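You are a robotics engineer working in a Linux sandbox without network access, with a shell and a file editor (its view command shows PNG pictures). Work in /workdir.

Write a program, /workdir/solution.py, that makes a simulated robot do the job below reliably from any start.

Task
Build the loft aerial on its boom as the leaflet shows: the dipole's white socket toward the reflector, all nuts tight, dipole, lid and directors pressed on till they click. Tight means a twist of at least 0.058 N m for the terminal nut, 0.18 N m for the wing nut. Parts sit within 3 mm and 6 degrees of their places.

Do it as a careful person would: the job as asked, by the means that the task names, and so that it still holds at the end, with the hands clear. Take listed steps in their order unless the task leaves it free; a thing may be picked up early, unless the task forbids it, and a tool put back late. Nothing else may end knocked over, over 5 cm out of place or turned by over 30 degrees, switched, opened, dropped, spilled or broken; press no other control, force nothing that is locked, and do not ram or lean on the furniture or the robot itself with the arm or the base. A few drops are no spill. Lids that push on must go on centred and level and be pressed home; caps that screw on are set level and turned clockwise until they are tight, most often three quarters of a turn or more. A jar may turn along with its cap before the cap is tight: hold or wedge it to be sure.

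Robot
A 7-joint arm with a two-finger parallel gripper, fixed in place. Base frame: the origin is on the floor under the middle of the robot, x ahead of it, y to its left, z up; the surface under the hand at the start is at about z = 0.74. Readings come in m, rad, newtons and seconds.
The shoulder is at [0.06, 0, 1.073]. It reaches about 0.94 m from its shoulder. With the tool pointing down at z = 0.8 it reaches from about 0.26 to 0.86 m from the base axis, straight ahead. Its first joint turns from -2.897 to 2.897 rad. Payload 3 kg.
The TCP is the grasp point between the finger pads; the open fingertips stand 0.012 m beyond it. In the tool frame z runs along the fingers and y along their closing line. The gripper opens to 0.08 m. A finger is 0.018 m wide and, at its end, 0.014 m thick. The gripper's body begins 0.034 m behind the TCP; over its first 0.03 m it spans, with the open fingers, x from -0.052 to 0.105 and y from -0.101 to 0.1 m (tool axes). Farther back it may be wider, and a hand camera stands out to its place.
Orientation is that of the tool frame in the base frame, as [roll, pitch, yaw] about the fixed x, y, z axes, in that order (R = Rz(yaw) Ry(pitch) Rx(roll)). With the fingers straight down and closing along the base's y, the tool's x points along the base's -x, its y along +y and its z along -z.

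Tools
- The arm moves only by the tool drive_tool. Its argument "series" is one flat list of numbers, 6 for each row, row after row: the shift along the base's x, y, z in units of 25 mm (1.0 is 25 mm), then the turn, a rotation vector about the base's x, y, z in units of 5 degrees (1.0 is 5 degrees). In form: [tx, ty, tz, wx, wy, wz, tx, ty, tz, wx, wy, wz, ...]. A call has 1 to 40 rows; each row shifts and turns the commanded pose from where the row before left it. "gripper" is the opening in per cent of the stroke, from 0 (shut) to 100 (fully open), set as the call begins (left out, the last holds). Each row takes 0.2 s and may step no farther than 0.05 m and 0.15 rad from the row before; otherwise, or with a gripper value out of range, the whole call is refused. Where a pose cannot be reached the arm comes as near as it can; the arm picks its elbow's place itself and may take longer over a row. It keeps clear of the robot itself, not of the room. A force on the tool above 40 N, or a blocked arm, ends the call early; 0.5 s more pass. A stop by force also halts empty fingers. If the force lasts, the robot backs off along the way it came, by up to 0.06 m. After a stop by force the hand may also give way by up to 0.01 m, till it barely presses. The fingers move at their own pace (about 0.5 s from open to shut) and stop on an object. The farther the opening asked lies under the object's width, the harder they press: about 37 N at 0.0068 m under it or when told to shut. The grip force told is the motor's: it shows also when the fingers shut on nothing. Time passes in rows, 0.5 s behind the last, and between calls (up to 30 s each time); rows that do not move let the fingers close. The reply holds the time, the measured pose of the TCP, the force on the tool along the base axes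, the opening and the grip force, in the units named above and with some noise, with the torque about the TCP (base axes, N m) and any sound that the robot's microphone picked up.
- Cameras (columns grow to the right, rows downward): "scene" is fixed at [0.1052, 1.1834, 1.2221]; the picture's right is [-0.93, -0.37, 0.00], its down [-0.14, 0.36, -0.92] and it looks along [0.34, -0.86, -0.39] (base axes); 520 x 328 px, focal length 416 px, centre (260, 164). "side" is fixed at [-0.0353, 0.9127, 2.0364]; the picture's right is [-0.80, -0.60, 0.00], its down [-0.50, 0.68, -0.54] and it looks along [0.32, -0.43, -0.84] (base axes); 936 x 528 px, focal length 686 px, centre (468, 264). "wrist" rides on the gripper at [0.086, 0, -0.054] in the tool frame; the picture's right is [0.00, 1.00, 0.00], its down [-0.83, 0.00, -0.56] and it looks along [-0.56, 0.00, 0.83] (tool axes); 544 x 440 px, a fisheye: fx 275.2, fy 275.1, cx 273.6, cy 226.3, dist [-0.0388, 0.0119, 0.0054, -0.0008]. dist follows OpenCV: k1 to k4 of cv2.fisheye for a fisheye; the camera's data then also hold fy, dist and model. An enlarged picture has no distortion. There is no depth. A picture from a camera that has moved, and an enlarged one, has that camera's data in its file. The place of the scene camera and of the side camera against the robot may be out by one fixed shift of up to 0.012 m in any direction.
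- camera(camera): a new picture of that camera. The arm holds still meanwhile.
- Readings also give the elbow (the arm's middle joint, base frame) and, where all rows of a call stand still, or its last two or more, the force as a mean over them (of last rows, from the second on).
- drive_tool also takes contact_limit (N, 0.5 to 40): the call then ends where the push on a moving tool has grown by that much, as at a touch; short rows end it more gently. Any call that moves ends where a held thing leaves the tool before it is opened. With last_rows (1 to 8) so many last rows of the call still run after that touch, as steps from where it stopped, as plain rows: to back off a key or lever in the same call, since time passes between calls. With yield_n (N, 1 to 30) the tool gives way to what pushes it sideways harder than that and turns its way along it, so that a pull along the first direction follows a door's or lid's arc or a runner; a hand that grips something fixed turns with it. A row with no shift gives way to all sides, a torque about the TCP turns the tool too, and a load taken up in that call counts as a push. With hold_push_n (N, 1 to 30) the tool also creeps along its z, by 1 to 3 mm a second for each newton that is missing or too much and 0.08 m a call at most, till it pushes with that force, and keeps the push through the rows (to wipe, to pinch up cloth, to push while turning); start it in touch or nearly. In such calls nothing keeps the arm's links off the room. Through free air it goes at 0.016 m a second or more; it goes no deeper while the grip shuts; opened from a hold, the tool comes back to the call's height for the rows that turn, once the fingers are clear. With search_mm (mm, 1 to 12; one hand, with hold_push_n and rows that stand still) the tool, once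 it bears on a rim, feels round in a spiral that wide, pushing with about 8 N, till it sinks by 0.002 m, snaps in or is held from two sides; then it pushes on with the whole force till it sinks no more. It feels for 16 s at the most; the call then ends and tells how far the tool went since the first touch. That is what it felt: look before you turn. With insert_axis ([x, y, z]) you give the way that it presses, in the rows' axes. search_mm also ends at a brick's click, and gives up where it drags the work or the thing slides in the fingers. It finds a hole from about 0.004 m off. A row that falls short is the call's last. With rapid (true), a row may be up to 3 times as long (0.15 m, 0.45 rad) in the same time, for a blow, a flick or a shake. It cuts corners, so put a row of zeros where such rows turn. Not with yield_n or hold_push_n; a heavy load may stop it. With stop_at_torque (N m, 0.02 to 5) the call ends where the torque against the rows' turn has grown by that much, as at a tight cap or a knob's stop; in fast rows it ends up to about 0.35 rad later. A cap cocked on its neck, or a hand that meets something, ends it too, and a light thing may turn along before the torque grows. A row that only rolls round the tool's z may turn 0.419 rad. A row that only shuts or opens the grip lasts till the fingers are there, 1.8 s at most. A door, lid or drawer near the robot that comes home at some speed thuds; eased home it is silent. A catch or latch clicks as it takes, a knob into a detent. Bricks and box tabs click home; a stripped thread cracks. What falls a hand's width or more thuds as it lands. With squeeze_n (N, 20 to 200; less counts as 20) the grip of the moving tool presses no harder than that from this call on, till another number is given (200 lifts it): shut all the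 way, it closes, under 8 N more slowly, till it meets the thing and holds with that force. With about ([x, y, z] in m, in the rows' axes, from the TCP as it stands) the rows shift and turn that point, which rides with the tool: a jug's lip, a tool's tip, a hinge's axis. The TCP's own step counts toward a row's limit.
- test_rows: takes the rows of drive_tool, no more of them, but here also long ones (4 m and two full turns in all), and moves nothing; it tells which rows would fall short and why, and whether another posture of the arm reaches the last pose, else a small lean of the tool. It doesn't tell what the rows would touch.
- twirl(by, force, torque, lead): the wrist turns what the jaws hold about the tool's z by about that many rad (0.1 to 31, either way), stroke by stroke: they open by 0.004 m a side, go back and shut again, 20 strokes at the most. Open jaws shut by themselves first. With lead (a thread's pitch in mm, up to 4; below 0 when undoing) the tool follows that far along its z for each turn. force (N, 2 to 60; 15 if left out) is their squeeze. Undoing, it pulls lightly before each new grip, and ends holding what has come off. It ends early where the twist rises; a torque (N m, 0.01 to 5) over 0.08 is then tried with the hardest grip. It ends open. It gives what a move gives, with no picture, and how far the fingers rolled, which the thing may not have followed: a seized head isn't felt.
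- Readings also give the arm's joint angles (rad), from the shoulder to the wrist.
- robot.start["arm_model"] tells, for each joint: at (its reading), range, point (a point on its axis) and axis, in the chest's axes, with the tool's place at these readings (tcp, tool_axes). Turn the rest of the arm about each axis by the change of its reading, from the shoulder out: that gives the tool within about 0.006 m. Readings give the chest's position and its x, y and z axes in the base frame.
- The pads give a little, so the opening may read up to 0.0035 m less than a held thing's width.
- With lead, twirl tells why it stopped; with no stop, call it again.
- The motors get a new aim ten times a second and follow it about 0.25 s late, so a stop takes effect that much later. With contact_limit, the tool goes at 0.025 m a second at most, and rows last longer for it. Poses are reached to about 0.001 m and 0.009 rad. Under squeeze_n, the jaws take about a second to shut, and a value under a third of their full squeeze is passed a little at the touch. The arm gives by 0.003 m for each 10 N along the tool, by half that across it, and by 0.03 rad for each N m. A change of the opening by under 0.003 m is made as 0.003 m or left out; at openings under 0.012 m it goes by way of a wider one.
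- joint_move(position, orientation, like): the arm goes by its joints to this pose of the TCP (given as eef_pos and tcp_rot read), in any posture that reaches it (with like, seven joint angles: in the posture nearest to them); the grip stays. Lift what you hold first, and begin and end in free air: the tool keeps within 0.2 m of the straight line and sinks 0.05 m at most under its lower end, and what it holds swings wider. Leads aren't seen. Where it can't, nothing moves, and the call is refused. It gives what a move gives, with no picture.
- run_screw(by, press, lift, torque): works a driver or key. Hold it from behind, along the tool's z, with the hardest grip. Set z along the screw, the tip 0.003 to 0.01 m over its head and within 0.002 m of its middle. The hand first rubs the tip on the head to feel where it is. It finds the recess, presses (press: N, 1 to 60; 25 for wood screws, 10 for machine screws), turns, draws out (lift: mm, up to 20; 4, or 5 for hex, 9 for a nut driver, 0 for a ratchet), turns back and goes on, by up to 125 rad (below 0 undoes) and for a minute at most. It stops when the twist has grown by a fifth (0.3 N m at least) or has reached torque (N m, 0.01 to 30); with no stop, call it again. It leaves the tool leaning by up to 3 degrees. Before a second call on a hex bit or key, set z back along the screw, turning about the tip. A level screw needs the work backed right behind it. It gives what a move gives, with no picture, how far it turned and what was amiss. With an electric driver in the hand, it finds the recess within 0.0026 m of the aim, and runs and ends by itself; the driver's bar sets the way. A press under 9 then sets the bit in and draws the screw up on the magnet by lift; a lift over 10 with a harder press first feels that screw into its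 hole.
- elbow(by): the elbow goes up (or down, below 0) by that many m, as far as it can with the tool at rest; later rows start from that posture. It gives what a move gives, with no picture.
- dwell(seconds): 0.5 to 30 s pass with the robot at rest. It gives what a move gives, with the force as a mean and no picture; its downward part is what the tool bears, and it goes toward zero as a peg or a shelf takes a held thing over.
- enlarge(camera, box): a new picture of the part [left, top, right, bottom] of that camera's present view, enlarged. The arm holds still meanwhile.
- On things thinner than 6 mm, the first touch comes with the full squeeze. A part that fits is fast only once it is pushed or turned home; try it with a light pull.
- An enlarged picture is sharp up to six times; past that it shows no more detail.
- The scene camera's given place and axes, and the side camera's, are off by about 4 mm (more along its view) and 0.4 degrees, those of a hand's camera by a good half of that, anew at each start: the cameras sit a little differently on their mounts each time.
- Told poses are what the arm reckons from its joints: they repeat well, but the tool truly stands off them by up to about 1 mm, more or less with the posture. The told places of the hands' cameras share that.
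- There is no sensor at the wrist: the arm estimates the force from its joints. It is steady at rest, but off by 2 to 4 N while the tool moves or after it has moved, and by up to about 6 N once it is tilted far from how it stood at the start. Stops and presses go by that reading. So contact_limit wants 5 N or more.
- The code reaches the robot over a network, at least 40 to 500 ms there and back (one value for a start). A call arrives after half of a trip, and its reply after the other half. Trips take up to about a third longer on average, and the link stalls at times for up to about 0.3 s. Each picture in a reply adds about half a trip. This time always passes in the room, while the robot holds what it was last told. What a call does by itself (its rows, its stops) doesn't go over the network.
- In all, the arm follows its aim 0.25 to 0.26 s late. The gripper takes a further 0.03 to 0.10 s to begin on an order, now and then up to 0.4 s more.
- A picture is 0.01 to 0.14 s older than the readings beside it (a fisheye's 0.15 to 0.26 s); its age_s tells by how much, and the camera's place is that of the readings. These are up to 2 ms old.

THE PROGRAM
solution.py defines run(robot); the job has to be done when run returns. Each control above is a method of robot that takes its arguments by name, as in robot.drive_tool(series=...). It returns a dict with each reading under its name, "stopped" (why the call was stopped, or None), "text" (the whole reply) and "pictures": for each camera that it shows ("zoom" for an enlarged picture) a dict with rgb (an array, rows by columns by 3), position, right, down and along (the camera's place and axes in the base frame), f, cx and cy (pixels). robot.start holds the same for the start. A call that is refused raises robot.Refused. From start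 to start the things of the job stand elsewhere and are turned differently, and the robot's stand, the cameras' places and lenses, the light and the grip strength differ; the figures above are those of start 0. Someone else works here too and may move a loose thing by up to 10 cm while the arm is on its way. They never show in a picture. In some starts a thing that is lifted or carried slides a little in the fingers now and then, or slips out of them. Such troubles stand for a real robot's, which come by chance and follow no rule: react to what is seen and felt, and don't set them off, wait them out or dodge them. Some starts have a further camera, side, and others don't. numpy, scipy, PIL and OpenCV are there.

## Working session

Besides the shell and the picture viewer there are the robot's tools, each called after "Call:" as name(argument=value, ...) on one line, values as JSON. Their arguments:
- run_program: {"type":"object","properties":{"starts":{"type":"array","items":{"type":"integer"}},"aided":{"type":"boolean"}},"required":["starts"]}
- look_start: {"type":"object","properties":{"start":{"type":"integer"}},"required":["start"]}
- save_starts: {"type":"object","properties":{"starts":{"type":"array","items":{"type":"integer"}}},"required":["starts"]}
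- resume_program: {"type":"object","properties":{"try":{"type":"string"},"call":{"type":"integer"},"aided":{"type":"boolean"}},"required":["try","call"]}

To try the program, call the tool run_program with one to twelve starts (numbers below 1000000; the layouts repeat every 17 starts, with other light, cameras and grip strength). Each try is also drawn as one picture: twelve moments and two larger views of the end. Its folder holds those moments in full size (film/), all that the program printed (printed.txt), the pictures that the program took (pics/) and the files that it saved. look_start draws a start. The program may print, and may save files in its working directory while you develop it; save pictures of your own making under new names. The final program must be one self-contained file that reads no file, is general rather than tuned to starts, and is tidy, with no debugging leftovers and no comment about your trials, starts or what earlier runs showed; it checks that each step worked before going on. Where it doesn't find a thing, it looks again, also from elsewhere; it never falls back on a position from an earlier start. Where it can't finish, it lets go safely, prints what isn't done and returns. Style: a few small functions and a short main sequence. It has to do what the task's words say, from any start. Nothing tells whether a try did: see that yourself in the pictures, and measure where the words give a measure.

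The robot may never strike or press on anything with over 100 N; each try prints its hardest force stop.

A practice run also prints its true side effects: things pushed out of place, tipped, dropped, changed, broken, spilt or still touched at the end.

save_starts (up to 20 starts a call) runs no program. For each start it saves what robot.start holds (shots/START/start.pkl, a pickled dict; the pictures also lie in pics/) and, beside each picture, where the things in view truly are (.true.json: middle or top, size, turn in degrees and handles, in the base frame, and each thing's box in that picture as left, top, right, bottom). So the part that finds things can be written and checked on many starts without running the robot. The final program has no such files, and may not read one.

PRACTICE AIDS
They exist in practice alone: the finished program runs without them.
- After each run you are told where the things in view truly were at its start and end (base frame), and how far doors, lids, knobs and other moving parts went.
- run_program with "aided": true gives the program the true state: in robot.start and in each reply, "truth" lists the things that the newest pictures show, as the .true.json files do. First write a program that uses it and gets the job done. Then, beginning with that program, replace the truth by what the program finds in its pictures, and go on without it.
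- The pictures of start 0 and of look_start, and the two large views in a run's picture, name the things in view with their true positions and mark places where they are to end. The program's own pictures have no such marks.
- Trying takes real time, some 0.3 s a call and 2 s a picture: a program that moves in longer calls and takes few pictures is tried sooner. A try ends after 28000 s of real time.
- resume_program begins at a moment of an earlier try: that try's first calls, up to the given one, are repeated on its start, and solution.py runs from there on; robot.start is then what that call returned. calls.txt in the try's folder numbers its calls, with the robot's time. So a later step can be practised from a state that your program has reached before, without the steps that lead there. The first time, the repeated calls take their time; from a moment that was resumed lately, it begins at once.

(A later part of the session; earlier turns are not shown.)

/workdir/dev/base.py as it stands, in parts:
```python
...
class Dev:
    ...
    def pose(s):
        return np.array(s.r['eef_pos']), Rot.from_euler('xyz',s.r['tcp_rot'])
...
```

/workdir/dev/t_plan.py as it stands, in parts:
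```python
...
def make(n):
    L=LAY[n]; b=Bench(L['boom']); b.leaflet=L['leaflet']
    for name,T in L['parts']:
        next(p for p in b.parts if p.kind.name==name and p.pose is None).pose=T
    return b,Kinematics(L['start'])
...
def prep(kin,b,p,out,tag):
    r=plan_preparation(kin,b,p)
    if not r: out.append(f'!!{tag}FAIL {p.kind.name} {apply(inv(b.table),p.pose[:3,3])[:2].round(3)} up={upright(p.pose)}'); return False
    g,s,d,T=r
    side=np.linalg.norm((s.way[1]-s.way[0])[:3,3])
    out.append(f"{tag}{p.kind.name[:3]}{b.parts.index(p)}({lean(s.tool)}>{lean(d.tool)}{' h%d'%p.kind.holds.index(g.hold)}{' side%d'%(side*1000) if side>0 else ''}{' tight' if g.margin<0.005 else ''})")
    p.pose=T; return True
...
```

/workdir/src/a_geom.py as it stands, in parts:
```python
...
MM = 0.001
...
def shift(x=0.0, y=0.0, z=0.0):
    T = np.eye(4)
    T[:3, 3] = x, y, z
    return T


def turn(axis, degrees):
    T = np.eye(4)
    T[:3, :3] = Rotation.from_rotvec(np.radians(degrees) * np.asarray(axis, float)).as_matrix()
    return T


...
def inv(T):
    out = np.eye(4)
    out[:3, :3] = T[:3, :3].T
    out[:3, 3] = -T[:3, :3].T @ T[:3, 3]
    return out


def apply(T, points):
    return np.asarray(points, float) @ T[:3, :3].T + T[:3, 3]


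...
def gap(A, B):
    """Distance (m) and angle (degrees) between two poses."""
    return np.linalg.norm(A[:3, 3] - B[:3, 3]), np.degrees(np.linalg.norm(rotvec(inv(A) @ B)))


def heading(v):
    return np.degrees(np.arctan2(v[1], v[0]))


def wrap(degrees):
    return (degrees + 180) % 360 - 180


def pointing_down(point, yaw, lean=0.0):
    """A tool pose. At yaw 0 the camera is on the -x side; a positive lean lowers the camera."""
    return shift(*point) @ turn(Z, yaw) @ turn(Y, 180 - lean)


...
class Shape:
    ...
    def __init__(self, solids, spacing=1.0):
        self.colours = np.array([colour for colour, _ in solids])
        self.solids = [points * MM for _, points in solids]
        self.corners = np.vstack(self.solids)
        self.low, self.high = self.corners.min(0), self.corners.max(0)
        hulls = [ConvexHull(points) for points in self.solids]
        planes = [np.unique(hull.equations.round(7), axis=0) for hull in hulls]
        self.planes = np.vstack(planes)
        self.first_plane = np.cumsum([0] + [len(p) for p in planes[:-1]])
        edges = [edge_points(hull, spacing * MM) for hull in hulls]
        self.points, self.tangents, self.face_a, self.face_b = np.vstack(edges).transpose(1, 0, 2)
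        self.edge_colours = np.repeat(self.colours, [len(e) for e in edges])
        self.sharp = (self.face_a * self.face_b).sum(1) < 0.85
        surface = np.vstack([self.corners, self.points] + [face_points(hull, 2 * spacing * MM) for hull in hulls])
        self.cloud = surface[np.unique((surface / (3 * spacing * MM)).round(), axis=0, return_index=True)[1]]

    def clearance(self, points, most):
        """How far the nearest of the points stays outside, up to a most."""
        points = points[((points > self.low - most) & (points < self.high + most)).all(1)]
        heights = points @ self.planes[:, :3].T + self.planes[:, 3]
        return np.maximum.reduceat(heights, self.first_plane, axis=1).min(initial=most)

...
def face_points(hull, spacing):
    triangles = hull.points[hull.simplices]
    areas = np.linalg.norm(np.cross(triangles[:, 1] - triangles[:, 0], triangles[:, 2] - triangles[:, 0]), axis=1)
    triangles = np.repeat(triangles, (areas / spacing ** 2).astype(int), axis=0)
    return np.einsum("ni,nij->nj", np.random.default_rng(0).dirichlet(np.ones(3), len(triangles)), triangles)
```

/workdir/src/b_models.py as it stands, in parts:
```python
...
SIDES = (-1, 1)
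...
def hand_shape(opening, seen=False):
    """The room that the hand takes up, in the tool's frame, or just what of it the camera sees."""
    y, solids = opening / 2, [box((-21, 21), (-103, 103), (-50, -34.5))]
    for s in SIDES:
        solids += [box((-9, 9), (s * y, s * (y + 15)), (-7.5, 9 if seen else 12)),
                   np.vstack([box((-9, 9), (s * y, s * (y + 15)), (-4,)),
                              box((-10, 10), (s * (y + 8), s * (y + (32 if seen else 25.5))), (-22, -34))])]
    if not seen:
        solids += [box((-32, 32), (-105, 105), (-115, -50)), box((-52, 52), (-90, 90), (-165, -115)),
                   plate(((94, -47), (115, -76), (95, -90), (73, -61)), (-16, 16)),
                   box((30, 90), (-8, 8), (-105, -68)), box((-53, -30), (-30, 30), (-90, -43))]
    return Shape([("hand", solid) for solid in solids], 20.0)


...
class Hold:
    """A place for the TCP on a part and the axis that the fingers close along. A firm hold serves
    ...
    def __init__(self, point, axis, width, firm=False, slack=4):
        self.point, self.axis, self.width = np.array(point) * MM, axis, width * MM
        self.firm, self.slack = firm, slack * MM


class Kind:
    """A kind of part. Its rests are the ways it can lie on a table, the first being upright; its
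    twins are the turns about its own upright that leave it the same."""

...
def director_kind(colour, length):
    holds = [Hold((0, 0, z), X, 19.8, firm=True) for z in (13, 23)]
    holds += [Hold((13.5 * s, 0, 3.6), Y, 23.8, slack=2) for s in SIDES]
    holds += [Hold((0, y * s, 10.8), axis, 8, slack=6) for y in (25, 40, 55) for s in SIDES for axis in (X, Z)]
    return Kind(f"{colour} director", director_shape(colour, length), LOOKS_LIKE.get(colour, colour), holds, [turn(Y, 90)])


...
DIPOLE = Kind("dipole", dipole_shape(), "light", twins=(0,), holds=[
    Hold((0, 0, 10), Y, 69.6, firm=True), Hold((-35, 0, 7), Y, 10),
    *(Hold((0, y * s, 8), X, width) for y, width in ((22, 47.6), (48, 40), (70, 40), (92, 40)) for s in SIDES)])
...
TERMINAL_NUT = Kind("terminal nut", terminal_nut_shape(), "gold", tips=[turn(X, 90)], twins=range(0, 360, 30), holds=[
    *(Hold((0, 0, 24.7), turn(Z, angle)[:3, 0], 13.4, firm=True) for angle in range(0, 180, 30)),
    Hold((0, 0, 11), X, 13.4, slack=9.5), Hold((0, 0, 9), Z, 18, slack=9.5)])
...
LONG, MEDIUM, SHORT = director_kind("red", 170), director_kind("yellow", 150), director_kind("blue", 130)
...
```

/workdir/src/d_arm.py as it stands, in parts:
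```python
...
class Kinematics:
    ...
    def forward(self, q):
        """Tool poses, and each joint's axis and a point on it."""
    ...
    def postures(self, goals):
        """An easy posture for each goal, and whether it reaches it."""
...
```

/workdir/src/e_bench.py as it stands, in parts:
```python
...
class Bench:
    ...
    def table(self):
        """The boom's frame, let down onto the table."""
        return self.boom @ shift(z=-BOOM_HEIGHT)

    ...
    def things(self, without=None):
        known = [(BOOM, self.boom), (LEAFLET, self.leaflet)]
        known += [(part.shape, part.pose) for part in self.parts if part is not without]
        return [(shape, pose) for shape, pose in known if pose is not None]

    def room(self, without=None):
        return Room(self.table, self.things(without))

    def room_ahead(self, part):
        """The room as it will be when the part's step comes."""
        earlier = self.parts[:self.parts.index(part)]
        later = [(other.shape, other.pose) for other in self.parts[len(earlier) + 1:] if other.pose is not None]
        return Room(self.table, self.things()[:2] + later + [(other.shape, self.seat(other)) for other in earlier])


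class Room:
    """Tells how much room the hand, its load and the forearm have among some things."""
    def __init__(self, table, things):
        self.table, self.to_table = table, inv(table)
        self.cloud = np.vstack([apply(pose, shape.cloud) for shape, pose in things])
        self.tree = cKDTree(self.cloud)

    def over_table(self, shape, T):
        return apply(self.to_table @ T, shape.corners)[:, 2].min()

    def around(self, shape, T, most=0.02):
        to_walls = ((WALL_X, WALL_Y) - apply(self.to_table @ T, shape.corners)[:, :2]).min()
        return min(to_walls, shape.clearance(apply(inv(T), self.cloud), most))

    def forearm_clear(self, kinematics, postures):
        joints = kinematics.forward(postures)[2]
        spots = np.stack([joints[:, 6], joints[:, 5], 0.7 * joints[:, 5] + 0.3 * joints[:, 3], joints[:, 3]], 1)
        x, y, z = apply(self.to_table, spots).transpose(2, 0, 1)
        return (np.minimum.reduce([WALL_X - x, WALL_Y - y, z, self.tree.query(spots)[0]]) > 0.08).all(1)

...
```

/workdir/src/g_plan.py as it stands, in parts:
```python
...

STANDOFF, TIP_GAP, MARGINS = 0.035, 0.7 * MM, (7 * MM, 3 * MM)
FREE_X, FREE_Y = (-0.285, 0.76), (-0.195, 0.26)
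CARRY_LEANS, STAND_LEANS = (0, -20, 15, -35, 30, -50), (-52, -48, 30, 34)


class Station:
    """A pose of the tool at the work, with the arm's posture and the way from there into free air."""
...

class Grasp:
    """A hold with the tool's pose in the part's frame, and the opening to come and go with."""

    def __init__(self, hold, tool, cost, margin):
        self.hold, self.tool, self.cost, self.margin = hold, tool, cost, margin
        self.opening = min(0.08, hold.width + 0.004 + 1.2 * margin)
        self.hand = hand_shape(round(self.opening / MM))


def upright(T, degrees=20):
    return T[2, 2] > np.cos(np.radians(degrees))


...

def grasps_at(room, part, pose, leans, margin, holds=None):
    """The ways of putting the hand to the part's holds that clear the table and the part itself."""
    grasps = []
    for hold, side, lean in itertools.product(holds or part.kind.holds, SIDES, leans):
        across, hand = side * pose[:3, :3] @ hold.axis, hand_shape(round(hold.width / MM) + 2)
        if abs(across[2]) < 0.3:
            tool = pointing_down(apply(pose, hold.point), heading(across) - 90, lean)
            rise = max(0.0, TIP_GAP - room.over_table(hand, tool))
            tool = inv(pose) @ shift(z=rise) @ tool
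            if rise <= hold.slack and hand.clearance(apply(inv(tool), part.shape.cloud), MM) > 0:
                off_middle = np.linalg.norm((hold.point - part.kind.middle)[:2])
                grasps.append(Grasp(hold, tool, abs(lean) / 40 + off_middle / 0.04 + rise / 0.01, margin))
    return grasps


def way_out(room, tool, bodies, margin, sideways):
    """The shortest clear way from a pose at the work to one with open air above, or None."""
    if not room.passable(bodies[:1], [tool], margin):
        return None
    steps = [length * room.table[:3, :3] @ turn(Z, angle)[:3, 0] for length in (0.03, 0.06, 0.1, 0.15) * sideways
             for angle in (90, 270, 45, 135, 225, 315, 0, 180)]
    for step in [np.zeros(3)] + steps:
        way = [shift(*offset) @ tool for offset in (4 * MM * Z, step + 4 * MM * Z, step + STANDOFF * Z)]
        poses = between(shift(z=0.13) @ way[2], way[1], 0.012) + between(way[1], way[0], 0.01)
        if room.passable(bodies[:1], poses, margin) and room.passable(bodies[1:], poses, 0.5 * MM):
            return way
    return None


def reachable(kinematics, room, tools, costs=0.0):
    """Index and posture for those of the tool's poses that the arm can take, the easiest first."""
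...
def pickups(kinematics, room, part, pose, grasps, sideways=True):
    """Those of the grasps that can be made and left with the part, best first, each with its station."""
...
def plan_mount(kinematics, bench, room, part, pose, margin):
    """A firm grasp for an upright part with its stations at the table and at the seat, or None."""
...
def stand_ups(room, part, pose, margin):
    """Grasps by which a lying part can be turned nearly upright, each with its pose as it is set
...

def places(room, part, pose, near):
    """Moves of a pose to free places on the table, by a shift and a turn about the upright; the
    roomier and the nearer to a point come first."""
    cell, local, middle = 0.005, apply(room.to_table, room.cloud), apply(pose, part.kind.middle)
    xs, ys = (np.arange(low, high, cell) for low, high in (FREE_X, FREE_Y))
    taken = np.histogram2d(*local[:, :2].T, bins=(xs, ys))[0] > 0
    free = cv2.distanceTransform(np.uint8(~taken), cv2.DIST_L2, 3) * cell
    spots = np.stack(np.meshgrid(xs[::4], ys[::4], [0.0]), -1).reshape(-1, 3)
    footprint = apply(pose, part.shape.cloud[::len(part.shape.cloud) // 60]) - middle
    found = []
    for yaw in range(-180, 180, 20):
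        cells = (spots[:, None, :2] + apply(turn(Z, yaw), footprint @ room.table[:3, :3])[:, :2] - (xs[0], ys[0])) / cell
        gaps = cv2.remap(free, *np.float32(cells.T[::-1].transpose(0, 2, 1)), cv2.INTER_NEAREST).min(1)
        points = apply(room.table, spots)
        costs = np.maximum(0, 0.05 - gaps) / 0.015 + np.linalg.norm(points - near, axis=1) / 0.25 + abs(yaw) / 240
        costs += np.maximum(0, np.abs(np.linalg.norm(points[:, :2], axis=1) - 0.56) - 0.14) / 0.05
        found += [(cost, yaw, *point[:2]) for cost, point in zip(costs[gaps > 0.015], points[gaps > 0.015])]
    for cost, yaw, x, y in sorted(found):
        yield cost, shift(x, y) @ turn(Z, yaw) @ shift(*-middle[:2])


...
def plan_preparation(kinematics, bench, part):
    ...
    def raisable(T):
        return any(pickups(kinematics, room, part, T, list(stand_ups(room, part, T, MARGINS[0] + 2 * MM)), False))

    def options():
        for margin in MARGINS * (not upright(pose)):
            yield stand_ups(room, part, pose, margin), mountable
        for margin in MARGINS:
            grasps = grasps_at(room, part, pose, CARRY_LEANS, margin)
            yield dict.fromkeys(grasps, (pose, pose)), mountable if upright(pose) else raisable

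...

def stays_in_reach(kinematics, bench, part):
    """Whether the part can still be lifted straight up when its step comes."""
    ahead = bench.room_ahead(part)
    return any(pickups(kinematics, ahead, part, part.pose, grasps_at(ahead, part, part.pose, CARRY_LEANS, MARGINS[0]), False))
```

```bash
cd /workdir; cat > tmp/a.py <<'E'
__name__='x'
exec(open('/workdir/dev/t_plan.py').read())
b,kin=make(1)
T,ax,pts=kin.forward(np.array([[0,0.5,0,1.9,0,0.7,0]]))
print(apply(inv(T[0]),pts[0])*1000); print(ax[0]@T[0][:3,:3]); print(kin.low,kin.high)
E
python3 tmp/a.py; python3 - <<'E'
from PIL import Image
im=Image.open('/workdir/runs/013_start206/film.png'); print(im.size)
import glob; print(sorted(glob.glob('/workdir/runs/013_start206/film/*'))[:30])
E
```

```text
[[ 631.9746    0.6864 -219.1877]
 [ 631.9746    0.6864 -219.1877]
 [ 469.0622    0.5551 -489.9991]
 [ 398.4085    0.4104 -447.4019]
 [  87.8981    0.1267 -206.927 ]
 [  87.8981    0.1267 -206.927 ]
 [  -0.0998   -0.041   -99.9   ]]
[[-0.0416  0.     -0.9991]
 [-0.001   1.      0.0001]
 [-0.5155 -0.0005 -0.8569]
 [-0.0011  1.      0.0001]
 [-0.6442 -0.0007  0.7648]
 [-0.001   1.      0.0002]
 [-0.0001 -0.0002  1.    ]]
[-2.8623 -1.7279 -2.8623  0.1047 -2.8623 -0.576  -3.6477] [2.8623 1.7279 2.8623 3.0369 2.8623 3.1241 2.0769]
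(1280, 1000)
['/workdir/runs/013_start206/film/00_0s.png', '/workdir/runs/013_start206/film/01_21s.png', '/workdir/runs/013_start206/film/02_34s.png', '/workdir/runs/013_start206/film/03_50s.png', '/workdir/runs/013_start206/film/04_67s.png', '/workdir/runs/013_start206/film/05_87s.png', '/workdir/runs/013_start206/film/06_101s.png', '/workdir/runs/013_start206/film/07_119s.png', '/workdir/runs/013_start206/film/08_146s.png', '/workdir/runs/013_start206/film/09_171s.png', '/workdir/runs/013_start206/film/10_193s.png', '/workdir/runs/013_start206/film/11_221s.png']
```

```bash
cd /workdir; python3 - <<'E'
s=open('src/e_bench.py').read()
s=s.replace("""        joints = kinematics.forward(postures)[2]
        spots = np.stack([joints[:, 6], joints[:, 5], 0.7 * joints[:, 5] + 0.3 * joints[:, 3], joints[:, 3]], 1)
""","""        tools, _, joints = kinematics.forward(postures)
        wrist, elbow = joints[:, 5], joints[:, 3]
        spots = np.stack([tools[:, :3] @ (0, 0, -0.21, 1), wrist, 0.7 * wrist + 0.3 * elbow, elbow], 1)
""")
s=s.replace("""        self.cloud = np.vstack([apply(pose, shape.cloud) for shape, pose in things])
""","""        self.cloud = np.vstack([apply(pose, shape.cloud) for shape, pose in things]).astype(np.float32)
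""")
s=s.replace("""        return min(to_walls, shape.clearance(apply(inv(T), self.cloud), most))
""","""        return min(to_walls, shape.clearance((self.cloud - np.float32(T[:3, 3])) @ np.float32(T[:3, :3]), most))
""")
open('src/e_bench.py','w').write(s)
s=open('src/a_geom.py').read()
s=s.replace("""        surface = np.vstack([self.corners, self.points] + [face_points(hull, 2 * spacing * MM) for hull in hulls])
        self.cloud = surface[np.unique((surface / (3 * spacing * MM)).round(), axis=0, return_index=True)[1]]
""","""        grain = max(4, 4 * spacing) * MM
        surface = np.vstack([self.corners, self.points] + [face_points(hull, 0.7 * grain) for hull in hulls])
        self.cloud = surface[np.unique((surface / grain).round(), axis=0, return_index=True)[1]]
""")
s=s.replace("""        points = points[((points > self.low - most) & (points < self.high + most)).all(1)]
""","""        for axis in (2, 0, 1):
            points = points[(points[:, axis] > self.low[axis] - most) & (points[:, axis] < self.high[axis] + most)]
""")
open('src/a_geom.py','w').write(s)
s=open('src/b_models.py').read()
s=s.replace("holds += [Hold((13.5 * s, 0, 3.6), Y, 23.8, slack=2) for s in SIDES]","holds += [Hold((13.5 * s, 0, 3.6), Y, 23.8, slack=2) for s in SIDES] + [Hold((0, 0, -4.5), Y, 23.8, slack=6)]")
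open('src/b_models.py','w').write(s)
s=open('src/g_plan.py').read()
a=s.index('class Grasp:'); b=s.index('def upright')
s=s[:a]+'''class Grasp:
    """The tool's pose in a part's frame, and the opening to come and go with. A grasp may meet its
    hold askew by a twist; the part then turns somewhat as the fingers close."""

    def __init__(self, hold, tool, cost, margin, twist=0):
        self.hold, self.tool, self.cost, self.margin, self.twist = hold, tool, cost, margin, twist
        self.opening = min(0.08, hold.span(twist) + 0.004 + 1.2 * margin)
        self.hand = hand_shape(round(self.opening / MM))


'''+s[b:]
a=s.index('def grasps_at'); b=s.index('def way_out')
s=s[:a]+'''def grasps_at(room, part, pose, leans, margin, holds=None, twists=(0,)):
    """The ways of putting the hand to the part's holds that clear the table and the part itself."""
    grasps = []
    for hold, twist, side, lean in itertools.product(holds or part.kind.holds, twists, SIDES, leans):
        across, hand = side * pose[:3, :3] @ hold.axis, hand_shape(round(hold.span(twist) / MM) + 2)
        if abs(across[2]) < 0.3 and hold.span(twist) < 0.074:
            tool = pointing_down(apply(pose, hold.point), heading(across) - 90 + twist, lean)
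            rise = max(0.0, TIP_GAP - room.over_table(hand, tool))
            tool = inv(pose) @ shift(z=rise) @ tool
            if rise <= hold.slack and hand.clearance(apply(inv(tool), part.shape.cloud), MM) > 0:
                off_middle = np.linalg.norm((hold.point - part.kind.middle)[:2])
                cost = abs(lean) / 40 + abs(twist) / 10 + off_middle / 0.04 + rise / 0.01
                grasps.append(Grasp(hold, tool, cost, margin, twist))
    return grasps


'''+s[b:]
s=s.replace("""        for margin in MARGINS:
            grasps = grasps_at(room, part, pose, CARRY_LEANS, margin)
""","""        for twists, margin in itertools.product(TWISTS, MARGINS):
            grasps = grasps_at(room, part, pose, CARRY_LEANS, margin, twists=twists)
""")
s=s.replace("CARRY_LEANS, STAND_LEANS = (0, -20, 15, -35, 30, -50), (-52, -48, 30, 34)","CARRY_LEANS, STAND_LEANS = (0, -20, 15, -35, 30, -50), (-52, -48, 30, 34)\nTWISTS = ((0,), (-12, 12, -24, 24), (-34, 34, -44, 44))")
open('src/g_plan.py','w').write(s)
s=open('src/b_models.py').read()
s=s.replace("""        self.firm, self.slack = firm, slack * MM
""","""        self.firm, self.slack = firm, slack * MM

    def span(self, twist):
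        \"\"\"The opening at which fingers that are askew by a twist first touch.\"\"\"
        return (self.width + 0.018 * abs(np.sin(np.radians(twist)))) / np.cos(np.radians(twist))
""")
open('src/b_models.py','w').write(s)
s=open('dev/t_plan.py').read()
s=s.replace("{' tight' if g.margin<0.005 else ''}","{' tight' if g.margin<0.005 else ''}{' tw%d'%g.twist if g.twist else ''}")
open('dev/t_plan.py','w').write(s)
E
(python3 dev/t_plan.py "[0,1,2,3]" v > tmp/o1 & python3 dev/t_plan.py "[13,4,5,11]" v >tmp/o2; wait; cat tmp/o1 tmp/o2)
```

```text
0 True 19 8 early:dip2(-20>-20 h9 side60) early:ter5(-35>-35 h6 tw-24) early:red7(-20>-20 h8 side30) early:blu13(-20>-20 h8) ref0(15>15 h1) win1(-20>-20 h1) win1(-52>33 h1) early:ter5(0>0 h6) ter4(-20>-20 h7) ter4(-52>34 h6) ter5(0>0 h7) ter5(30>-48 h6) lid6(15>15 h3) red7(30>-52 h2 tight) red8(34>-52 h2) yel10(-20>-20 h8) yel10(30>-52 h2) blu11(-35>-35 h3) blu13(34>-52 h2)
1 True 17 28 early:dip2(-50>-50 h9) early:mat3(-20>-20 h0) early:lid6(30>30 h0 tw-34) early:red8(0>0 h6 side29) early:blu13(0>0 h10) ref0(15>15 h0) win1(-48>35 h1 tight) early:blu13(0>0 h4) ter4(-52>34 h6) ter5(34>-48 h6) red8(-52>34 h2) yel9(0>0 h4) yel9(34>-52 h2) yel10(34>-52 h2 tight) blu11(-52>34 h2) blu13(-35>-35 h10) blu13(34>-52 h2)
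2 False 18 39 early:mat3(0>0 h1) early:ter4(-52>34 h6 tight) !!early:FAIL lid [0.022 0.122] up=True early:yel10(0>0 h14 side99) !!early:FAIL blue director [0.517 0.331] up=False win1(34>-49 h1) early:lid6(0>0 h2 tw-12) !!early:FAIL blue director [0.517 0.331] up=False ter5(-20>-20 h7) ter5(34>-48 h6) !!early:FAIL blue director [0.517 0.331] up=False red7(30>-52 h2) red8(15>15 h4) red8(34>-52 h2) yel10(34>-52 h2) blu12(30>-52 h2) !!FAIL blue director [0.517 0.331] up=False !!NOMOUNT blue director
3 True 20 24 early:mat3(-20>-20 h0) early:ter5(30>-48 h6) early:lid6(0>0 h0) early:yel10(-52>34 h2 side29 tight) early:blu12(0>0 h4) early:blu13(30>30 h2) ref0(15>15 h1) win1(-20>-20 h1) win1(30>-49 h1) early:blu13(30>30 h2) dip2(15>15 h0) ter4(0>0 h7) ter4(34>-48 h6) early:blu13(34>-52 h2) red7(30>-52 h2) red8(0>0 h6) red8(-52>34 h2) yel9(34>-52 h2) blu11(30>-52 h2) blu12(34>-48 h4 side30 tight)
13 True 20 13 early:dip2(-50>-50 h9 side30 tw12) early:mat3(15>15 h0) early:ter5(-20>-20 h7) early:lid6(0>0 h1) early:red7(-48>34 h2 tight) early:red8(-50>-50 h16 side30 tw12) early:blu13(15>15 h16 tight tw44) ref0(30>30 h3) win1(30>-49 h1) early:ter4(-20>-20 h7 side30 tight) early:ter5(0>0 h6 tight) early:red8(0>0 h16 side30) ter4(30>-48 h6) ter5(0>0 h7) ter5(30>-48 h6) early:red8(-52>34 h2 side30) yel9(34>-52 h2) yel10(30>-52 h2) blu12(34>-52 h2) blu13(-52>34 h2)
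4 False 19 7 early:win1(0>0 h1) early:dip2(0>0 h0) !!early:FAIL terminal nut [ 0.163 -0.026] up=False early:blu13(0>0 h6 side29) win1(-20>-20 h2) win1(30>-52 h1) !!early:FAIL terminal nut [ 0.163 -0.026] up=False early:blu13(30>-52 h2) mat3(15>15 h0) ter4(30>-48 h6 tight) !!FAIL terminal nut [ 0.163 -0.026] up=False !!NOMOUNT terminal nut lid6(15>15 h1) red7(30>-52 h2) yel9(34>-52 h2) yel10(-20>-20 h4) yel10(34>-52 h2) blu11(34>-52 h2) blu12(-50>-50 h9 side30)
5 True 14 7 early:win1(15>15 h1 tw24) early:dip2(0>0 h0) early:mat3(-35>-35 h0 tight) early:ter5(-35>-35 h7 side30 tight) !!early:FAIL lid [ 0.238 -0.048] up=True early:blu13(-52>34 h2 tight) win1(-52>32 h1) early:lid6(-20>-20 h1 tight) ter4(30>-48 h6) ter5(-52>34 h6) red7(-48>34 h2) red8(34>-52 h2) blu11(34>-52 h2) blu12(34>-52 h2)
11 False 20 58 !!early:FAIL dipole [0.103 0.018] up=True !!early:FAIL terminal nut [0.28  0.039] up=False win1(-52>30 h1 side30) !!early:FAIL terminal nut [0.28  0.039] up=False !!FAIL dipole [0.103 0.018] up=True !!NOMOUNT dipole ter4(-50>-50 h7 tight) ter4(34>-48 h6) ter5(-20>-20 h6 tight tw-44) ter5(34>-48 h6) lid6(15>15 h3 tw-24) red7(-20>-20 h10 tight tw-34) red7(30>-52 h2) yel10(0>0 h4) yel10(34>-52 h2) blu11(34>-52 h2) blu12(0>0 h4) blu12(34>-52 h2) blu13(0>0 h10) blu13(34>-52 h2)
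```

```bash
cd /workdir; python3 - <<'E'
s=open('src/g_plan.py').read()
s=s.replace("return any(pickups(kinematics, room, part, T, list(stand_ups(room, part, T, MARGINS[0] + 2 * MM)), False))","return any(pickups(kinematics, ahead, part, T, list(stand_ups(ahead, part, T, MARGINS[0] + 2 * MM)), False))")
open('src/g_plan.py','w').write(s)
E
cat >> dev/t_plan.py <<'E'
def plot(b,extra=(),k=700):
    im=np.full((int(0.75*k),int(1.4*k),3),255,'u1')
    P=lambda p:(np.c_[p[:,0]+0.5,0.5-p[:,1]]*k)
    for (s,T),c in [(t,(60,60,60)) for t in b.things()[:1]]+[(t,(200,200,200)) for t in b.things()[1:2]]+[(t,(30,30,220)) for t in b.things()[2:]]+[(t,(220,30,30)) for t in extra]:
        for so in s.solids: cv2.polylines(im,[cv2.convexHull(P(apply(inv(b.table)@T,so)).astype('i4'))],True,c)
    r=P(apply(inv(b.table),[(0.06,0,0)]))[0].astype(int)
    for R in (0.8,0.9): cv2.circle(im,tuple(r.tolist()),int(R*k),(0,160,0))
    return im
E
cat > tmp/a.py <<'E'
__name__='x'
exec(open('/workdir/dev/t_plan.py').read())
ims=[plot(make(n)[0],k=600) for n in (2,4,11,13)]
cv2.imwrite('/workdir/tmp/m.png',np.vstack([np.hstack(ims[:2]),np.hstack(ims[2:])])[...,::-1])
E
python3 tmp/a.py
```

```text
(no output)
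```

View /workdir/tmp/m.png

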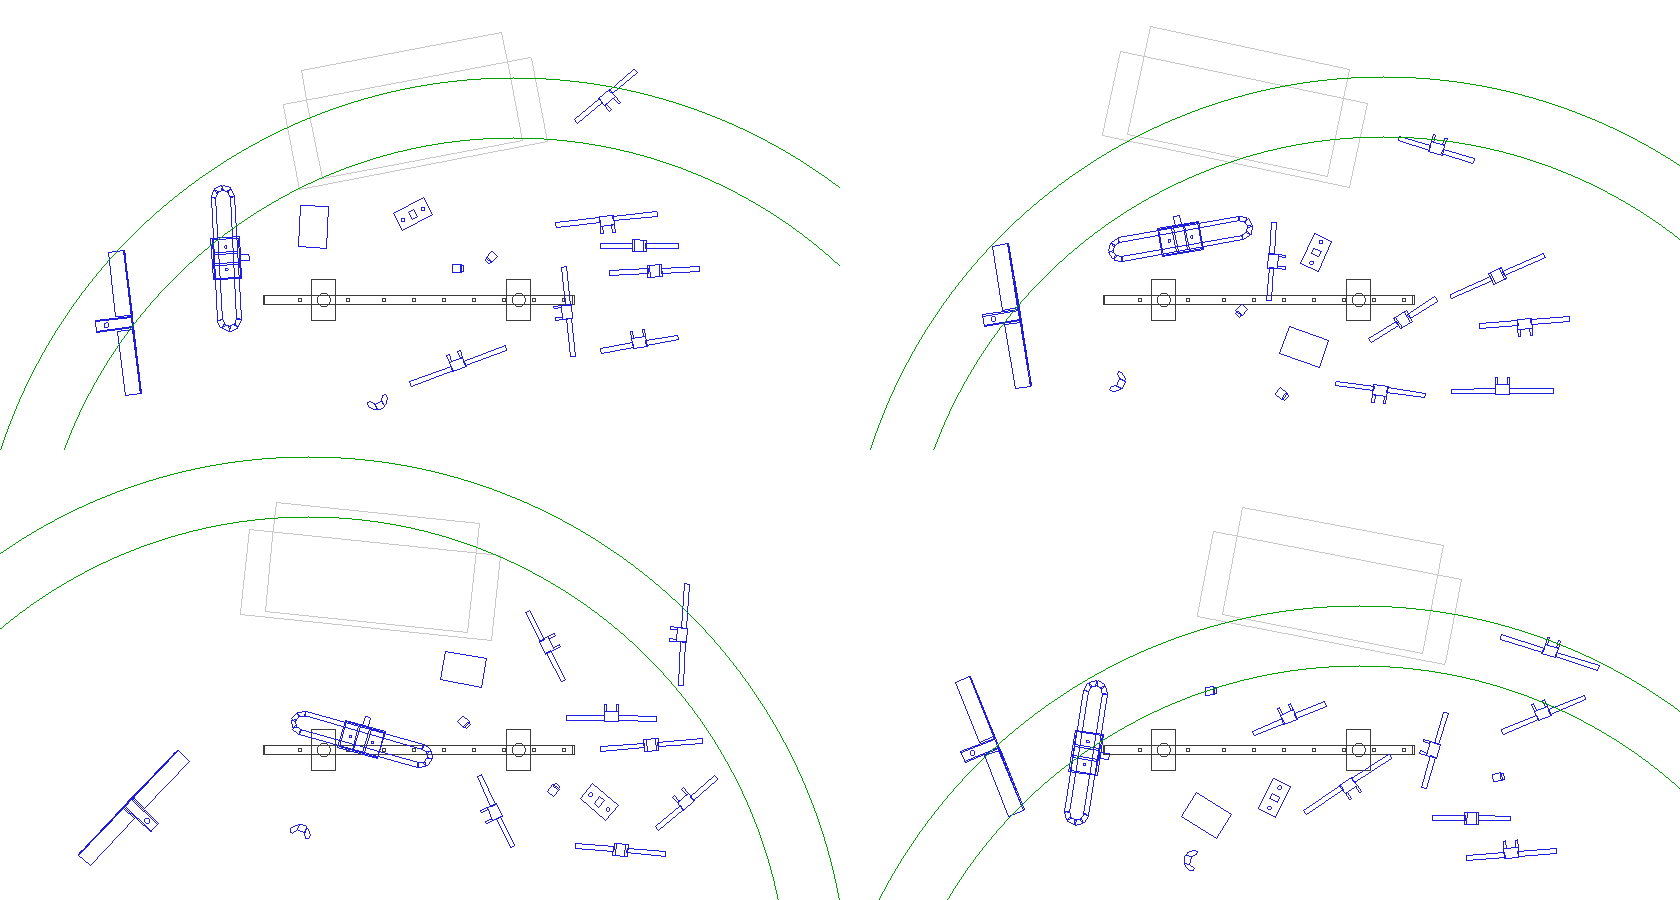

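```bash
cd /workdir; cat > tmp/a.py <<'E'
__name__='x'
exec(open('/workdir/dev/t_plan.py').read())
def why(n,name,near,leans=CARRY_LEANS):
    b,kin=make(n); p=min((p for p in b.parts if p.kind is name),key=lambda p:np.linalg.norm(apply(inv(b.table),p.pose[:3,3])[:2]-near)); room=b.room(p); L=inv(b.table)@p.pose
    print('==',n,p.kind.name,L[:3,3].round(3),'x',L[:3,0].round(2),'z',L[:3,2].round(2),'dist',np.linalg.norm(p.pose[:2,3]-(0.06,0)).round(2))
    gs=grasps_at(room,p,p.pose,leans,0.003,twists=sum(TWISTS,())); R=dict(reachable(kin,room,[p.pose@g.tool for g in gs]))
    ik=kin.postures(np.array([p.pose@g.tool for g in gs]))[1]
    cl=np.array([room.around(g.hand,p.pose@g.tool) for g in gs])
    print(len(gs),'ik',ik.sum(),'reach',len(R),'clear',(cl>0.003).sum())
    for i in np.argsort(-cl)[:10]:
        g=gs[i]; print(f"h{p.kind.holds.index(g.hold)}/{lean(p.pose@g.tool)}/tw{g.twist}:ik{int(ik[i])}{'R' if i in R else '-'} {cl[i]*1000:.0f} yaw{heading((inv(b.table)@p.pose@g.tool)[:3,1]):.0f} way{bool(way_out(room,p.pose@g.tool,[(g.hand,np.eye(4)),(p.shape,inv(g.tool))],0.003,True))}",end=' | ')
    print(); return b,kin,p,room
why(2,SHORT,(0.5,0.33)); why(4,TERMINAL_NUT,(0.16,0)); why(11,DIPOLE,(0,0)); why(11,TERMINAL_NUT,(0.28,0.04))
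E
python3 tmp/a.py
```

```text
== 2 blue director [0.517 0.331 0.01 ] x [ 0. -0. -1.] z [-0.65  0.76 -0.  ] dist 0.87
396 ik 37 reach 34 clear 202
h6/0/tw0:ik0- 20 yaw-49 wayTrue | h4/15/tw0:ik0- 20 yaw-139 wayTrue | h6/0/tw0:ik0- 20 yaw131 wayTrue | h6/0/tw-12:ik0- 20 yaw-61 wayTrue | h6/0/tw12:ik0- 20 yaw-37 wayTrue | h6/0/tw12:ik0- 20 yaw143 wayTrue | h6/0/tw24:ik0- 20 yaw155 wayTrue | h6/0/tw24:ik0- 20 yaw-25 wayTrue | h8/15/tw-12:ik0- 20 yaw-61 wayTrue | h16/30/tw12:ik0- 20 yaw-37 wayTrue | 
== 4 terminal nut [ 0.163 -0.026  0.007] x [-0.77  0.63  0.  ] z [0.63 0.77 0.  ] dist 0.56
216 ik 206 reach 198 clear 0
h7/-35/tw-44:ik1R 2 yaw7 wayFalse | h6/-35/tw44:ik1R 2 yaw5 wayFalse | h6/-35/tw34:ik1R 1 yaw-5 wayFalse | h7/-50/tw-34:ik0- -5 yaw17 wayFalse | h6/-50/tw24:ik1R -6 yaw-15 wayFalse | h6/-50/tw44:ik0- -6 yaw5 wayFalse | h6/-50/tw34:ik0- -6 yaw-5 wayFalse | h7/-50/tw-44:ik0- -6 yaw7 wayFalse | h6/-20/tw44:ik1R -8 yaw5 wayFalse | h6/-35/tw24:ik1R -8 yaw-15 wayFalse | 
== 11 dipole [0.103 0.018 0.012] x [-0.27 -0.96  0.  ] z [0. 0. 1.] dist 0.44
371 ik 371 reach 368 clear 0
h1/15/tw0:ik1R -1 yaw-16 wayFalse | h8/-20/tw-44:ik1R -9 yaw-150 wayFalse | h8/15/tw-44:ik1R -10 yaw30 wayFalse | h6/0/tw0:ik1R -10 yaw-106 wayFalse | h8/0/tw34:ik1R -10 yaw-72 wayFalse | h8/0/tw-44:ik1R -10 yaw-150 wayFalse | h4/0/tw0:ik1R -10 yaw-106 wayFalse | h8/0/tw34:ik1R -10 yaw108 wayFalse | h6/0/tw34:ik1R -10 yaw108 wayFalse | h6/0/tw12:ik1R -10 yaw-94 wayFalse | 
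== 11 terminal nut [0.28  0.039 0.007] x [-0.69 -0.72 -0.  ] z [-0.72  0.69  0.  ] dist 0.52
216 ik 204 reach 191 clear 4
h6/-20/tw-44:ik1R 6 yaw-178 wayTrue | h7/-20/tw34:ik1R 6 yaw170 wayTrue | h7/-20/tw44:ik1R 6 yaw-180 wayTrue | h6/-20/tw-34:ik1R 4 yaw-168 wayTrue | h6/0/tw-44:ik1R 1 yaw-178 wayFalse | h7/0/tw44:ik1R 1 yaw-180 wayFalse | h6/15/tw-44:ik1R -1 yaw2 wayFalse | h7/15/tw44:ik1R -2 yaw0 wayFalse | h7/15/tw34:ik1R -3 yaw-10 wayFalse | h6/15/tw-34:ik1R -4 yaw12 wayFalse | 
```

```bash
cd /workdir; python3 - <<'E'
s=open('src/b_models.py').read()
s=s.replace("Hold((-35, 0, 7), Y, 10),","Hold((-35, 0, 7), Y, 10), Hold((-40, 0, 9), Y, 10),")
s=s.replace("for y in (25, 40, 55) for s in SIDES","for y in (25, 42, length / 2 - 6) for s in SIDES")
s=s.replace("(-32, 32), (-105, 105), (-115, -50)","(-32, 32), (-104, 104), (-115, -50)")
open('src/b_models.py','w').write(s)
s=open('src/g_plan.py').read()
a=s.index('def grasps_at'); b=s.index('def way_out')
s=s[:a]+'''def grasps_at(room, part, pose, leans, margin, holds=None, askew=False):
    """The ways of putting the hand to the part's holds that clear the table and the part itself:
    square to them, or askew in directions taken from the boom's."""
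    grasps = []
    for hold, side in itertools.product(holds or part.kind.holds, SIDES):
        across = side * pose[:3, :3] @ hold.axis
        twists = wrap(heading(room.table[:3, 0]) - heading(across) + np.arange(0, 360, 15)) if askew else [0]
        for twist, lean in itertools.product(twists, leans):
            if abs(across[2]) > 0.3 or abs(twist) > 48 or hold.span(twist) > 0.074:
                continue
            hand = hand_shape(round(hold.span(twist) / MM) + 2)
            tool = pointing_down(apply(pose, hold.point), heading(across) - 90 + twist, lean)
            rise = max(0.0, TIP_GAP - room.over_table(hand, tool))
            tool = inv(pose) @ shift(z=rise) @ tool
            if rise <= hold.slack and hand.clearance(apply(inv(tool), part.shape.cloud), MM) > 0:
                off_middle = np.linalg.norm((hold.point - part.kind.middle)[:2])
                cost = abs(lean) / 40 + abs(twist) / 10 + off_middle / 0.04 + rise / 0.01
                grasps.append(Grasp(hold, tool, cost, margin, twist))
    return grasps


'''+s[b:]
s=s.replace("""        for twists, margin in itertools.product(TWISTS, MARGINS):
            grasps = grasps_at(room, part, pose, CARRY_LEANS, margin, twists=twists)
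""","""        for askew, margin in itertools.product((False, True), MARGINS):
            grasps = grasps_at(room, part, pose, CARRY_LEANS, margin, askew=askew)
""")
s=s.replace("(0, -20, 15, -35, 30, -50), (-52, -48, 30, 34)\nTWISTS = ((0,), (-12, 12, -24, 24), (-34, 34, -44, 44))","(0, -18, 16, -30, 32, -40, -50), (-52, -48, 30, 34)")
s=s.replace("(7 * MM, 3 * MM)","(7 * MM, 2.5 * MM)")
open('src/g_plan.py','w').write(s)
E
cat > tmp/a.py <<'E'
__name__='x'
exec(open('/workdir/dev/t_plan.py').read())
def why(n,name,near,leans=CARRY_LEANS):
    b,kin=make(n); p=min((p for p in b.parts if p.kind is name),key=lambda p:np.linalg.norm(apply(inv(b.table),p.pose[:3,3])[:2]-near)); room=b.room(p); L=inv(b.table)@p.pose
    bare=Room(b.table,b.things()[:2])
    gs=grasps_at(room,p,p.pose,leans,0.003,askew=True)+grasps_at(room,p,p.pose,leans,0.003); R=dict(reachable(kin,room,[p.pose@g.tool for g in gs]))
    cl=np.array([room.around(g.hand,p.pose@g.tool) for g in gs]); cb=np.array([bare.around(g.hand,p.pose@g.tool) for g in gs])
    print(n,p.kind.name,len(gs),'reach',len(R),'clear',(cl>0.003).sum())
    for i in [i for i in np.argsort(-cb) if i in R][:6]:
        g=gs[i]; print(f"h{p.kind.holds.index(g.hold)}/{lean(p.pose@g.tool)}/tw{g.twist:.0f}: {cl[i]*1000:.0f} {cb[i]*1000:.0f} yaw{heading((inv(b.table)@p.pose@g.tool)[:3,1]):.0f} way{bool(way_out(room,p.pose@g.tool,[(g.hand,np.eye(4)),(p.shape,inv(g.tool))],0.003,True))}",end=' | ')
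    print(); return b,kin,p,room
why(2,SHORT,(0.5,0.33)); why(4,TERMINAL_NUT,(0.16,0)); why(11,DIPOLE,(0,0))
E
python3 tmp/a.py
```

```text
2 blue director 373 reach 43 clear 180
h2/32/tw-41: 4 4 yaw180 wayTrue | h2/-30/tw-41: 4 4 yaw-0 wayTrue | h2/-40/tw-41: 4 4 yaw-0 wayTrue | h12/-40/tw34: -18 -18 yaw-15 wayFalse | h12/32/tw34: -19 -19 yaw165 wayFalse | h12/-30/tw0: -19 -19 yaw-49 wayFalse | 
4 terminal nut 196 reach 182 clear 1
h6/-40/tw39: -1 13 yaw-0 wayFalse | h6/-30/tw39: 4 5 yaw-0 wayTrue | h6/-50/tw24: -5 2 yaw-15 wayFalse | h6/-18/tw39: -4 -4 yaw-0 wayFalse | h6/-40/tw24: -4 -4 yaw-15 wayFalse | h6/-50/tw39: -5 -5 yaw180 wayFalse | 
11 dipole 410 reach 400 clear 13
h2/-40/tw1: 20 20 yaw165 wayTrue | h2/-40/tw0: 19 19 yaw164 wayTrue | h2/-30/tw1: 14 14 yaw165 wayTrue | h2/-30/tw0: 13 13 yaw164 wayTrue | h2/32/tw1: 12 12 yaw-15 wayFalse | h2/32/tw0: 12 12 yaw-16 wayFalse | 
```

```bash
cd /workdir; (python3 dev/t_plan.py "range(0,17,2)" > tmp/o1 & python3 dev/t_plan.py "range(1,17,2)" >tmp/o2; wait; cat tmp/o1 tmp/o2 | sort -n | cut -c1-300)
```

```text
0 False 21 59 !!early:FAIL dipole [-0.014 -0.014] up=True !!early:FAIL terminal nut [0.208 0.031] up=False !!early:FAIL blue director [ 0.349 -0.103] up=False !!FAIL dipole [-0.014 -0.014] up=True !!NOMOUNT dipole
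1 True 16 7 
2 True 15 27 !!early:FAIL lid [0.022 0.122] up=True
3 True 19 24 
4 False 17 21 !!early:FAIL terminal nut [ 0.163 -0.026] up=False !!early:FAIL terminal nut [ 0.163 -0.026] up=False !!FAIL terminal nut [ 0.163 -0.026] up=False !!NOMOUNT terminal nut
5 True 14 13 !!early:FAIL lid [ 0.238 -0.048] up=True
6 False 16 28 !!FAIL terminal nut [0.392 0.09 ] up=False !!NOMOUNT terminal nut
7 True 18 9 
8 True 21 41 !!early:FAIL matching board [0.118 0.084] up=True !!early:FAIL matching board [0.118 0.084] up=True
9 True 15 7 
10 True 15 44 !!early:FAIL lid [0.123 0.094] up=True !!early:FAIL lid [0.123 0.094] up=True
11 False 18 43 !!early:FAIL terminal nut [0.28  0.039] up=False !!early:FAIL terminal nut [0.28  0.039] up=False !!FAIL terminal nut [0.28  0.039] up=False !!NOMOUNT terminal nut
12 False 16 25 !!early:FAIL wing nut [ 0.116 -0.012] up=False !!early:FAIL lid [ 0.056 -0.152] up=True !!FAIL wing nut [ 0.116 -0.012] up=False !!NOMOUNT wing nut
13 True 20 45 !!early:FAIL matching board [ 0.224 -0.08 ] up=True !!early:FAIL blue director [0.245 0.062] up=False !!early:FAIL matching board [ 0.224 -0.08 ] up=True
14 True 15 6 
15 False 18 31 !!early:FAIL lid [ 0.287 -0.042] up=True !!FAIL terminal nut [0.581 0.024] up=False !!NOMOUNT terminal nut
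16 True 17 35 
```

```bash
cd /workdir; python3 - <<'E'
s=open('src/g_plan.py').read()
a=s.index('def places'); b=s.index('def stays_in_reach')
s=s[:a]+'''def places(rooms, part, pose, near):
    """Moves of a pose to free places on the table, by a shift and a turn about the upright, each
    with its cost. Roomy places away from tall things and near to a point come first."""
    cell, table, middle = 0.005, rooms[0].table, apply(pose, part.kind.middle)
    local = apply(inv(table), np.vstack([room.cloud for room in rooms]))
    xs, ys = (np.arange(low, high, cell) for low, high in (FREE_X, FREE_Y))
    free = np.dstack([cv2.distanceTransform(np.uint8(np.histogram2d(*points[:, :2].T, bins=(xs, ys))[0] == 0), cv2.DIST_L2, 3)
                      for points in (local, local[(local[:, 2] > 0.045) & (local[:, 2] < 0.15)])]) * cell
    spots = np.stack(np.meshgrid(xs[::4], ys[::4], [0.0]), -1).reshape(-1, 3)
    points = apply(table, spots)
    base_costs = np.maximum(0, 0.12 - free[::4, ::4, 1][tuple(np.minimum((spots[:, :2] - (xs[0], ys[0])) / (4 * cell) + 0.5, np.array(free[::4, ::4].shape[:2]) - 1).astype(int).T)]) / 0.025
    base_costs += np.linalg.norm(points - near, axis=1) / 0.25
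    base_costs += np.maximum(0, np.abs(np.linalg.norm(points[:, :2], axis=1) - 0.56) - 0.15) / 0.04
    footprint = apply(pose, part.shape.cloud[::len(part.shape.cloud) // 60 + 1]) - middle
    found = []
    for yaw in range(-180, 180, 20):
        cells = (spots[:, None, :2] + apply(turn(Z, yaw), footprint @ table[:3, :3])[:, :2] - (xs[0], ys[0])) / cell
        gaps = cv2.remap(free, *np.float32(cells.T[::-1].transpose(0, 2, 1)), cv2.INTER_NEAREST)[..., 0].min(1)
        costs = base_costs + np.maximum(0, 0.05 - gaps) / 0.015 + abs(yaw) / 240
        found += [(cost, yaw, *point[:2]) for cost, point in zip(costs[gaps > 0.015], points[gaps > 0.015])]
    for cost, yaw, x, y in sorted(found):
        yield cost, shift(x, y) @ turn(Z, yaw) @ shift(*-middle[:2])


def plan_place(kinematics, rooms, part, grasp, tipped, settled, near, leads_on):
    """A station for setting the held part down so that the work leads on from there, and the
    part's pose there; or None."""
    moves, tried = places(rooms, part, settled, near), []
    while len(tried) < 40 and (batch := list(itertools.islice(moves, 300))):
        tools = [move @ tipped @ grasp.tool for _, move in batch]
        for i, posture in reachable(kinematics, rooms[0], tools, [cost for cost, _ in batch]):
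            pose = batch[i][1] @ settled
            if any(distance < 0.045 and angle < 30 for distance, angle in (gap(pose, other) for other in tried)):
                continue
            if way := way_out(rooms[0], tools[i], [(grasp.hand, np.eye(4))], MARGINS[0] + 3 * MM, False):
                if leads_on(pose):
                    return Station(tools[i], posture, way), pose
                tried.append(pose)
    return None


def plan_shift(kinematics, rooms, part, turns, leads_on):
    """A grasp with its stations for taking the part to a place from which the work leads on, and
    the part's pose there; or None. Turns maps each grasp to poses as in stand_ups."""
    for grasp, source in itertools.islice(pickups(kinematics, rooms[0], part, part.pose, list(turns)), 4):
        if found := plan_place(kinematics, rooms, part, grasp, *turns[grasp], source.way[-1][:3, 3], leads_on):
            return grasp, source, *found
        STAT.append('noplace')
    return None
STAT=[]

def plan_preparation(kinematics, bench, part):
    """The next move toward the part's standing upright where it can be taken for mounting."""
    room, ahead, pose = bench.room(part), bench.room_ahead(part), part.pose

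    def mountable(T):
        return plan_mount(kinematics, bench, ahead, part, T, MARGINS[0] + 2 * MM)

    def raisable(T):
        return any(pickups(kinematics, ahead, part, T, list(stand_ups(ahead, part, T, MARGINS[0] + 2 * MM)), False))

    def options():
        for margin in MARGINS * (not upright(pose)):
            yield stand_ups(room, part, pose, margin), mountable
        for askew, margin in itertools.product((False, True), MARGINS):
            grasps = grasps_at(room, part, pose, CARRY_LEANS, margin, askew=askew)
            yield dict.fromkeys(grasps, (pose, pose)), mountable if upright(pose) else raisable

    return next(filter(None, (plan_shift(kinematics, (room, ahead), part, *option) for option in options())), None)


'''+s[b:]
open('src/g_plan.py','w').write(s)
s=open('dev/t_plan.py').read()
s=s.replace("    r=plan_preparation(kin,b,p)\n","    STAT.clear(); r=plan_preparation(kin,b,p)\n    if STAT: out.append(f'!!noplace{len(STAT)}:{p.kind.name[:3]}')\n")
open('dev/t_plan.py','w').write(s)
E
(python3 dev/t_plan.py "range(0,17,2)" > tmp/o1 & python3 dev/t_plan.py "range(1,17,2)" >tmp/o2; wait; cat tmp/o1 tmp/o2 | sort -n | cut -c1-300)
```

```text
0 True 17 6 
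1 True 14 5 
2 True 14 5 
3 True 18 6 
4 True 15 5 
5 True 13 4 
6 True 16 5 
7 True 18 7 
8 True 19 6 
9 True 15 5 
10 True 13 5 
11 True 16 6 
12 True 14 5 
13 True 19 6 
14 True 15 5 
15 True 16 5 
16 True 16 5 
```

```bash
cd /workdir; (python3 dev/t_plan.py "range(17,85,2)" > tmp/o1 & python3 dev/t_plan.py "range(18,85,2)" >tmp/o2; wait; cat tmp/o1 tmp/o2 | sort -n | grep '!!' | cut -c1-260; cat tmp/o1 tmp/o2 | wc -l)
```

```text
18 True 16 6 !!noplace1:blu
35 True 17 5 !!noplace1:blu
38 False 17 6 !!early:FAIL terminal nut [ 0.225 -0.041] up=False !!early:FAIL terminal nut [ 0.225 -0.041] up=False !!FAIL terminal nut [ 0.225 -0.041] up=False !!NOMOUNT terminal nut
40 False 19 10 !!early:FAIL red director [0.196 0.027] up=False !!early:FAIL red director [0.196 0.027] up=False !!early:FAIL red director [0.196 0.027] up=False !!FAIL red director [0.196 0.027] up=False !!NOMOUNT red director
47 True 18 7 !!noplace1:dip !!noplace3:red
48 False 16 5 !!early:FAIL wing nut [0.19  0.004] up=False !!FAIL wing nut [0.19  0.004] up=False !!NOMOUNT wing nut
58 True 19 7 !!early:FAIL matching board [0.224 0.006] up=True
64 False 21 8 !!early:FAIL terminal nut [0.049 0.076] up=False !!noplace1:blu !!early:FAIL terminal nut [0.049 0.076] up=False !!FAIL terminal nut [0.049 0.076] up=False !!NOMOUNT terminal nut
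65 False 19 5 !!early:FAIL wing nut [ 0.251 -0.003] up=False !!early:FAIL terminal nut [ 0.415 -0.139] up=False !!FAIL wing nut [ 0.251 -0.003] up=False !!NOMOUNT wing nut !!early:FAIL terminal nut [ 0.415 -0.139] up=False !!FAIL terminal nut [ 0.415 -0.139] u
70 False 17 6 !!early:FAIL terminal nut [ 0.297 -0.013] up=False !!early:FAIL terminal nut [ 0.297 -0.013] up=False !!FAIL terminal nut [ 0.297 -0.013] up=False !!NOMOUNT terminal nut
81 False 21 9 !!early:FAIL dipole [-0.068  0.034] up=True !!early:FAIL terminal nut [0.104 0.041] up=False !!early:FAIL terminal nut [0.104 0.041] up=False !!FAIL dipole [-0.068  0.034] up=True !!NOMOUNT dipole !!FAIL terminal nut [0.104 0.041] up=False !!NOMO
68
```

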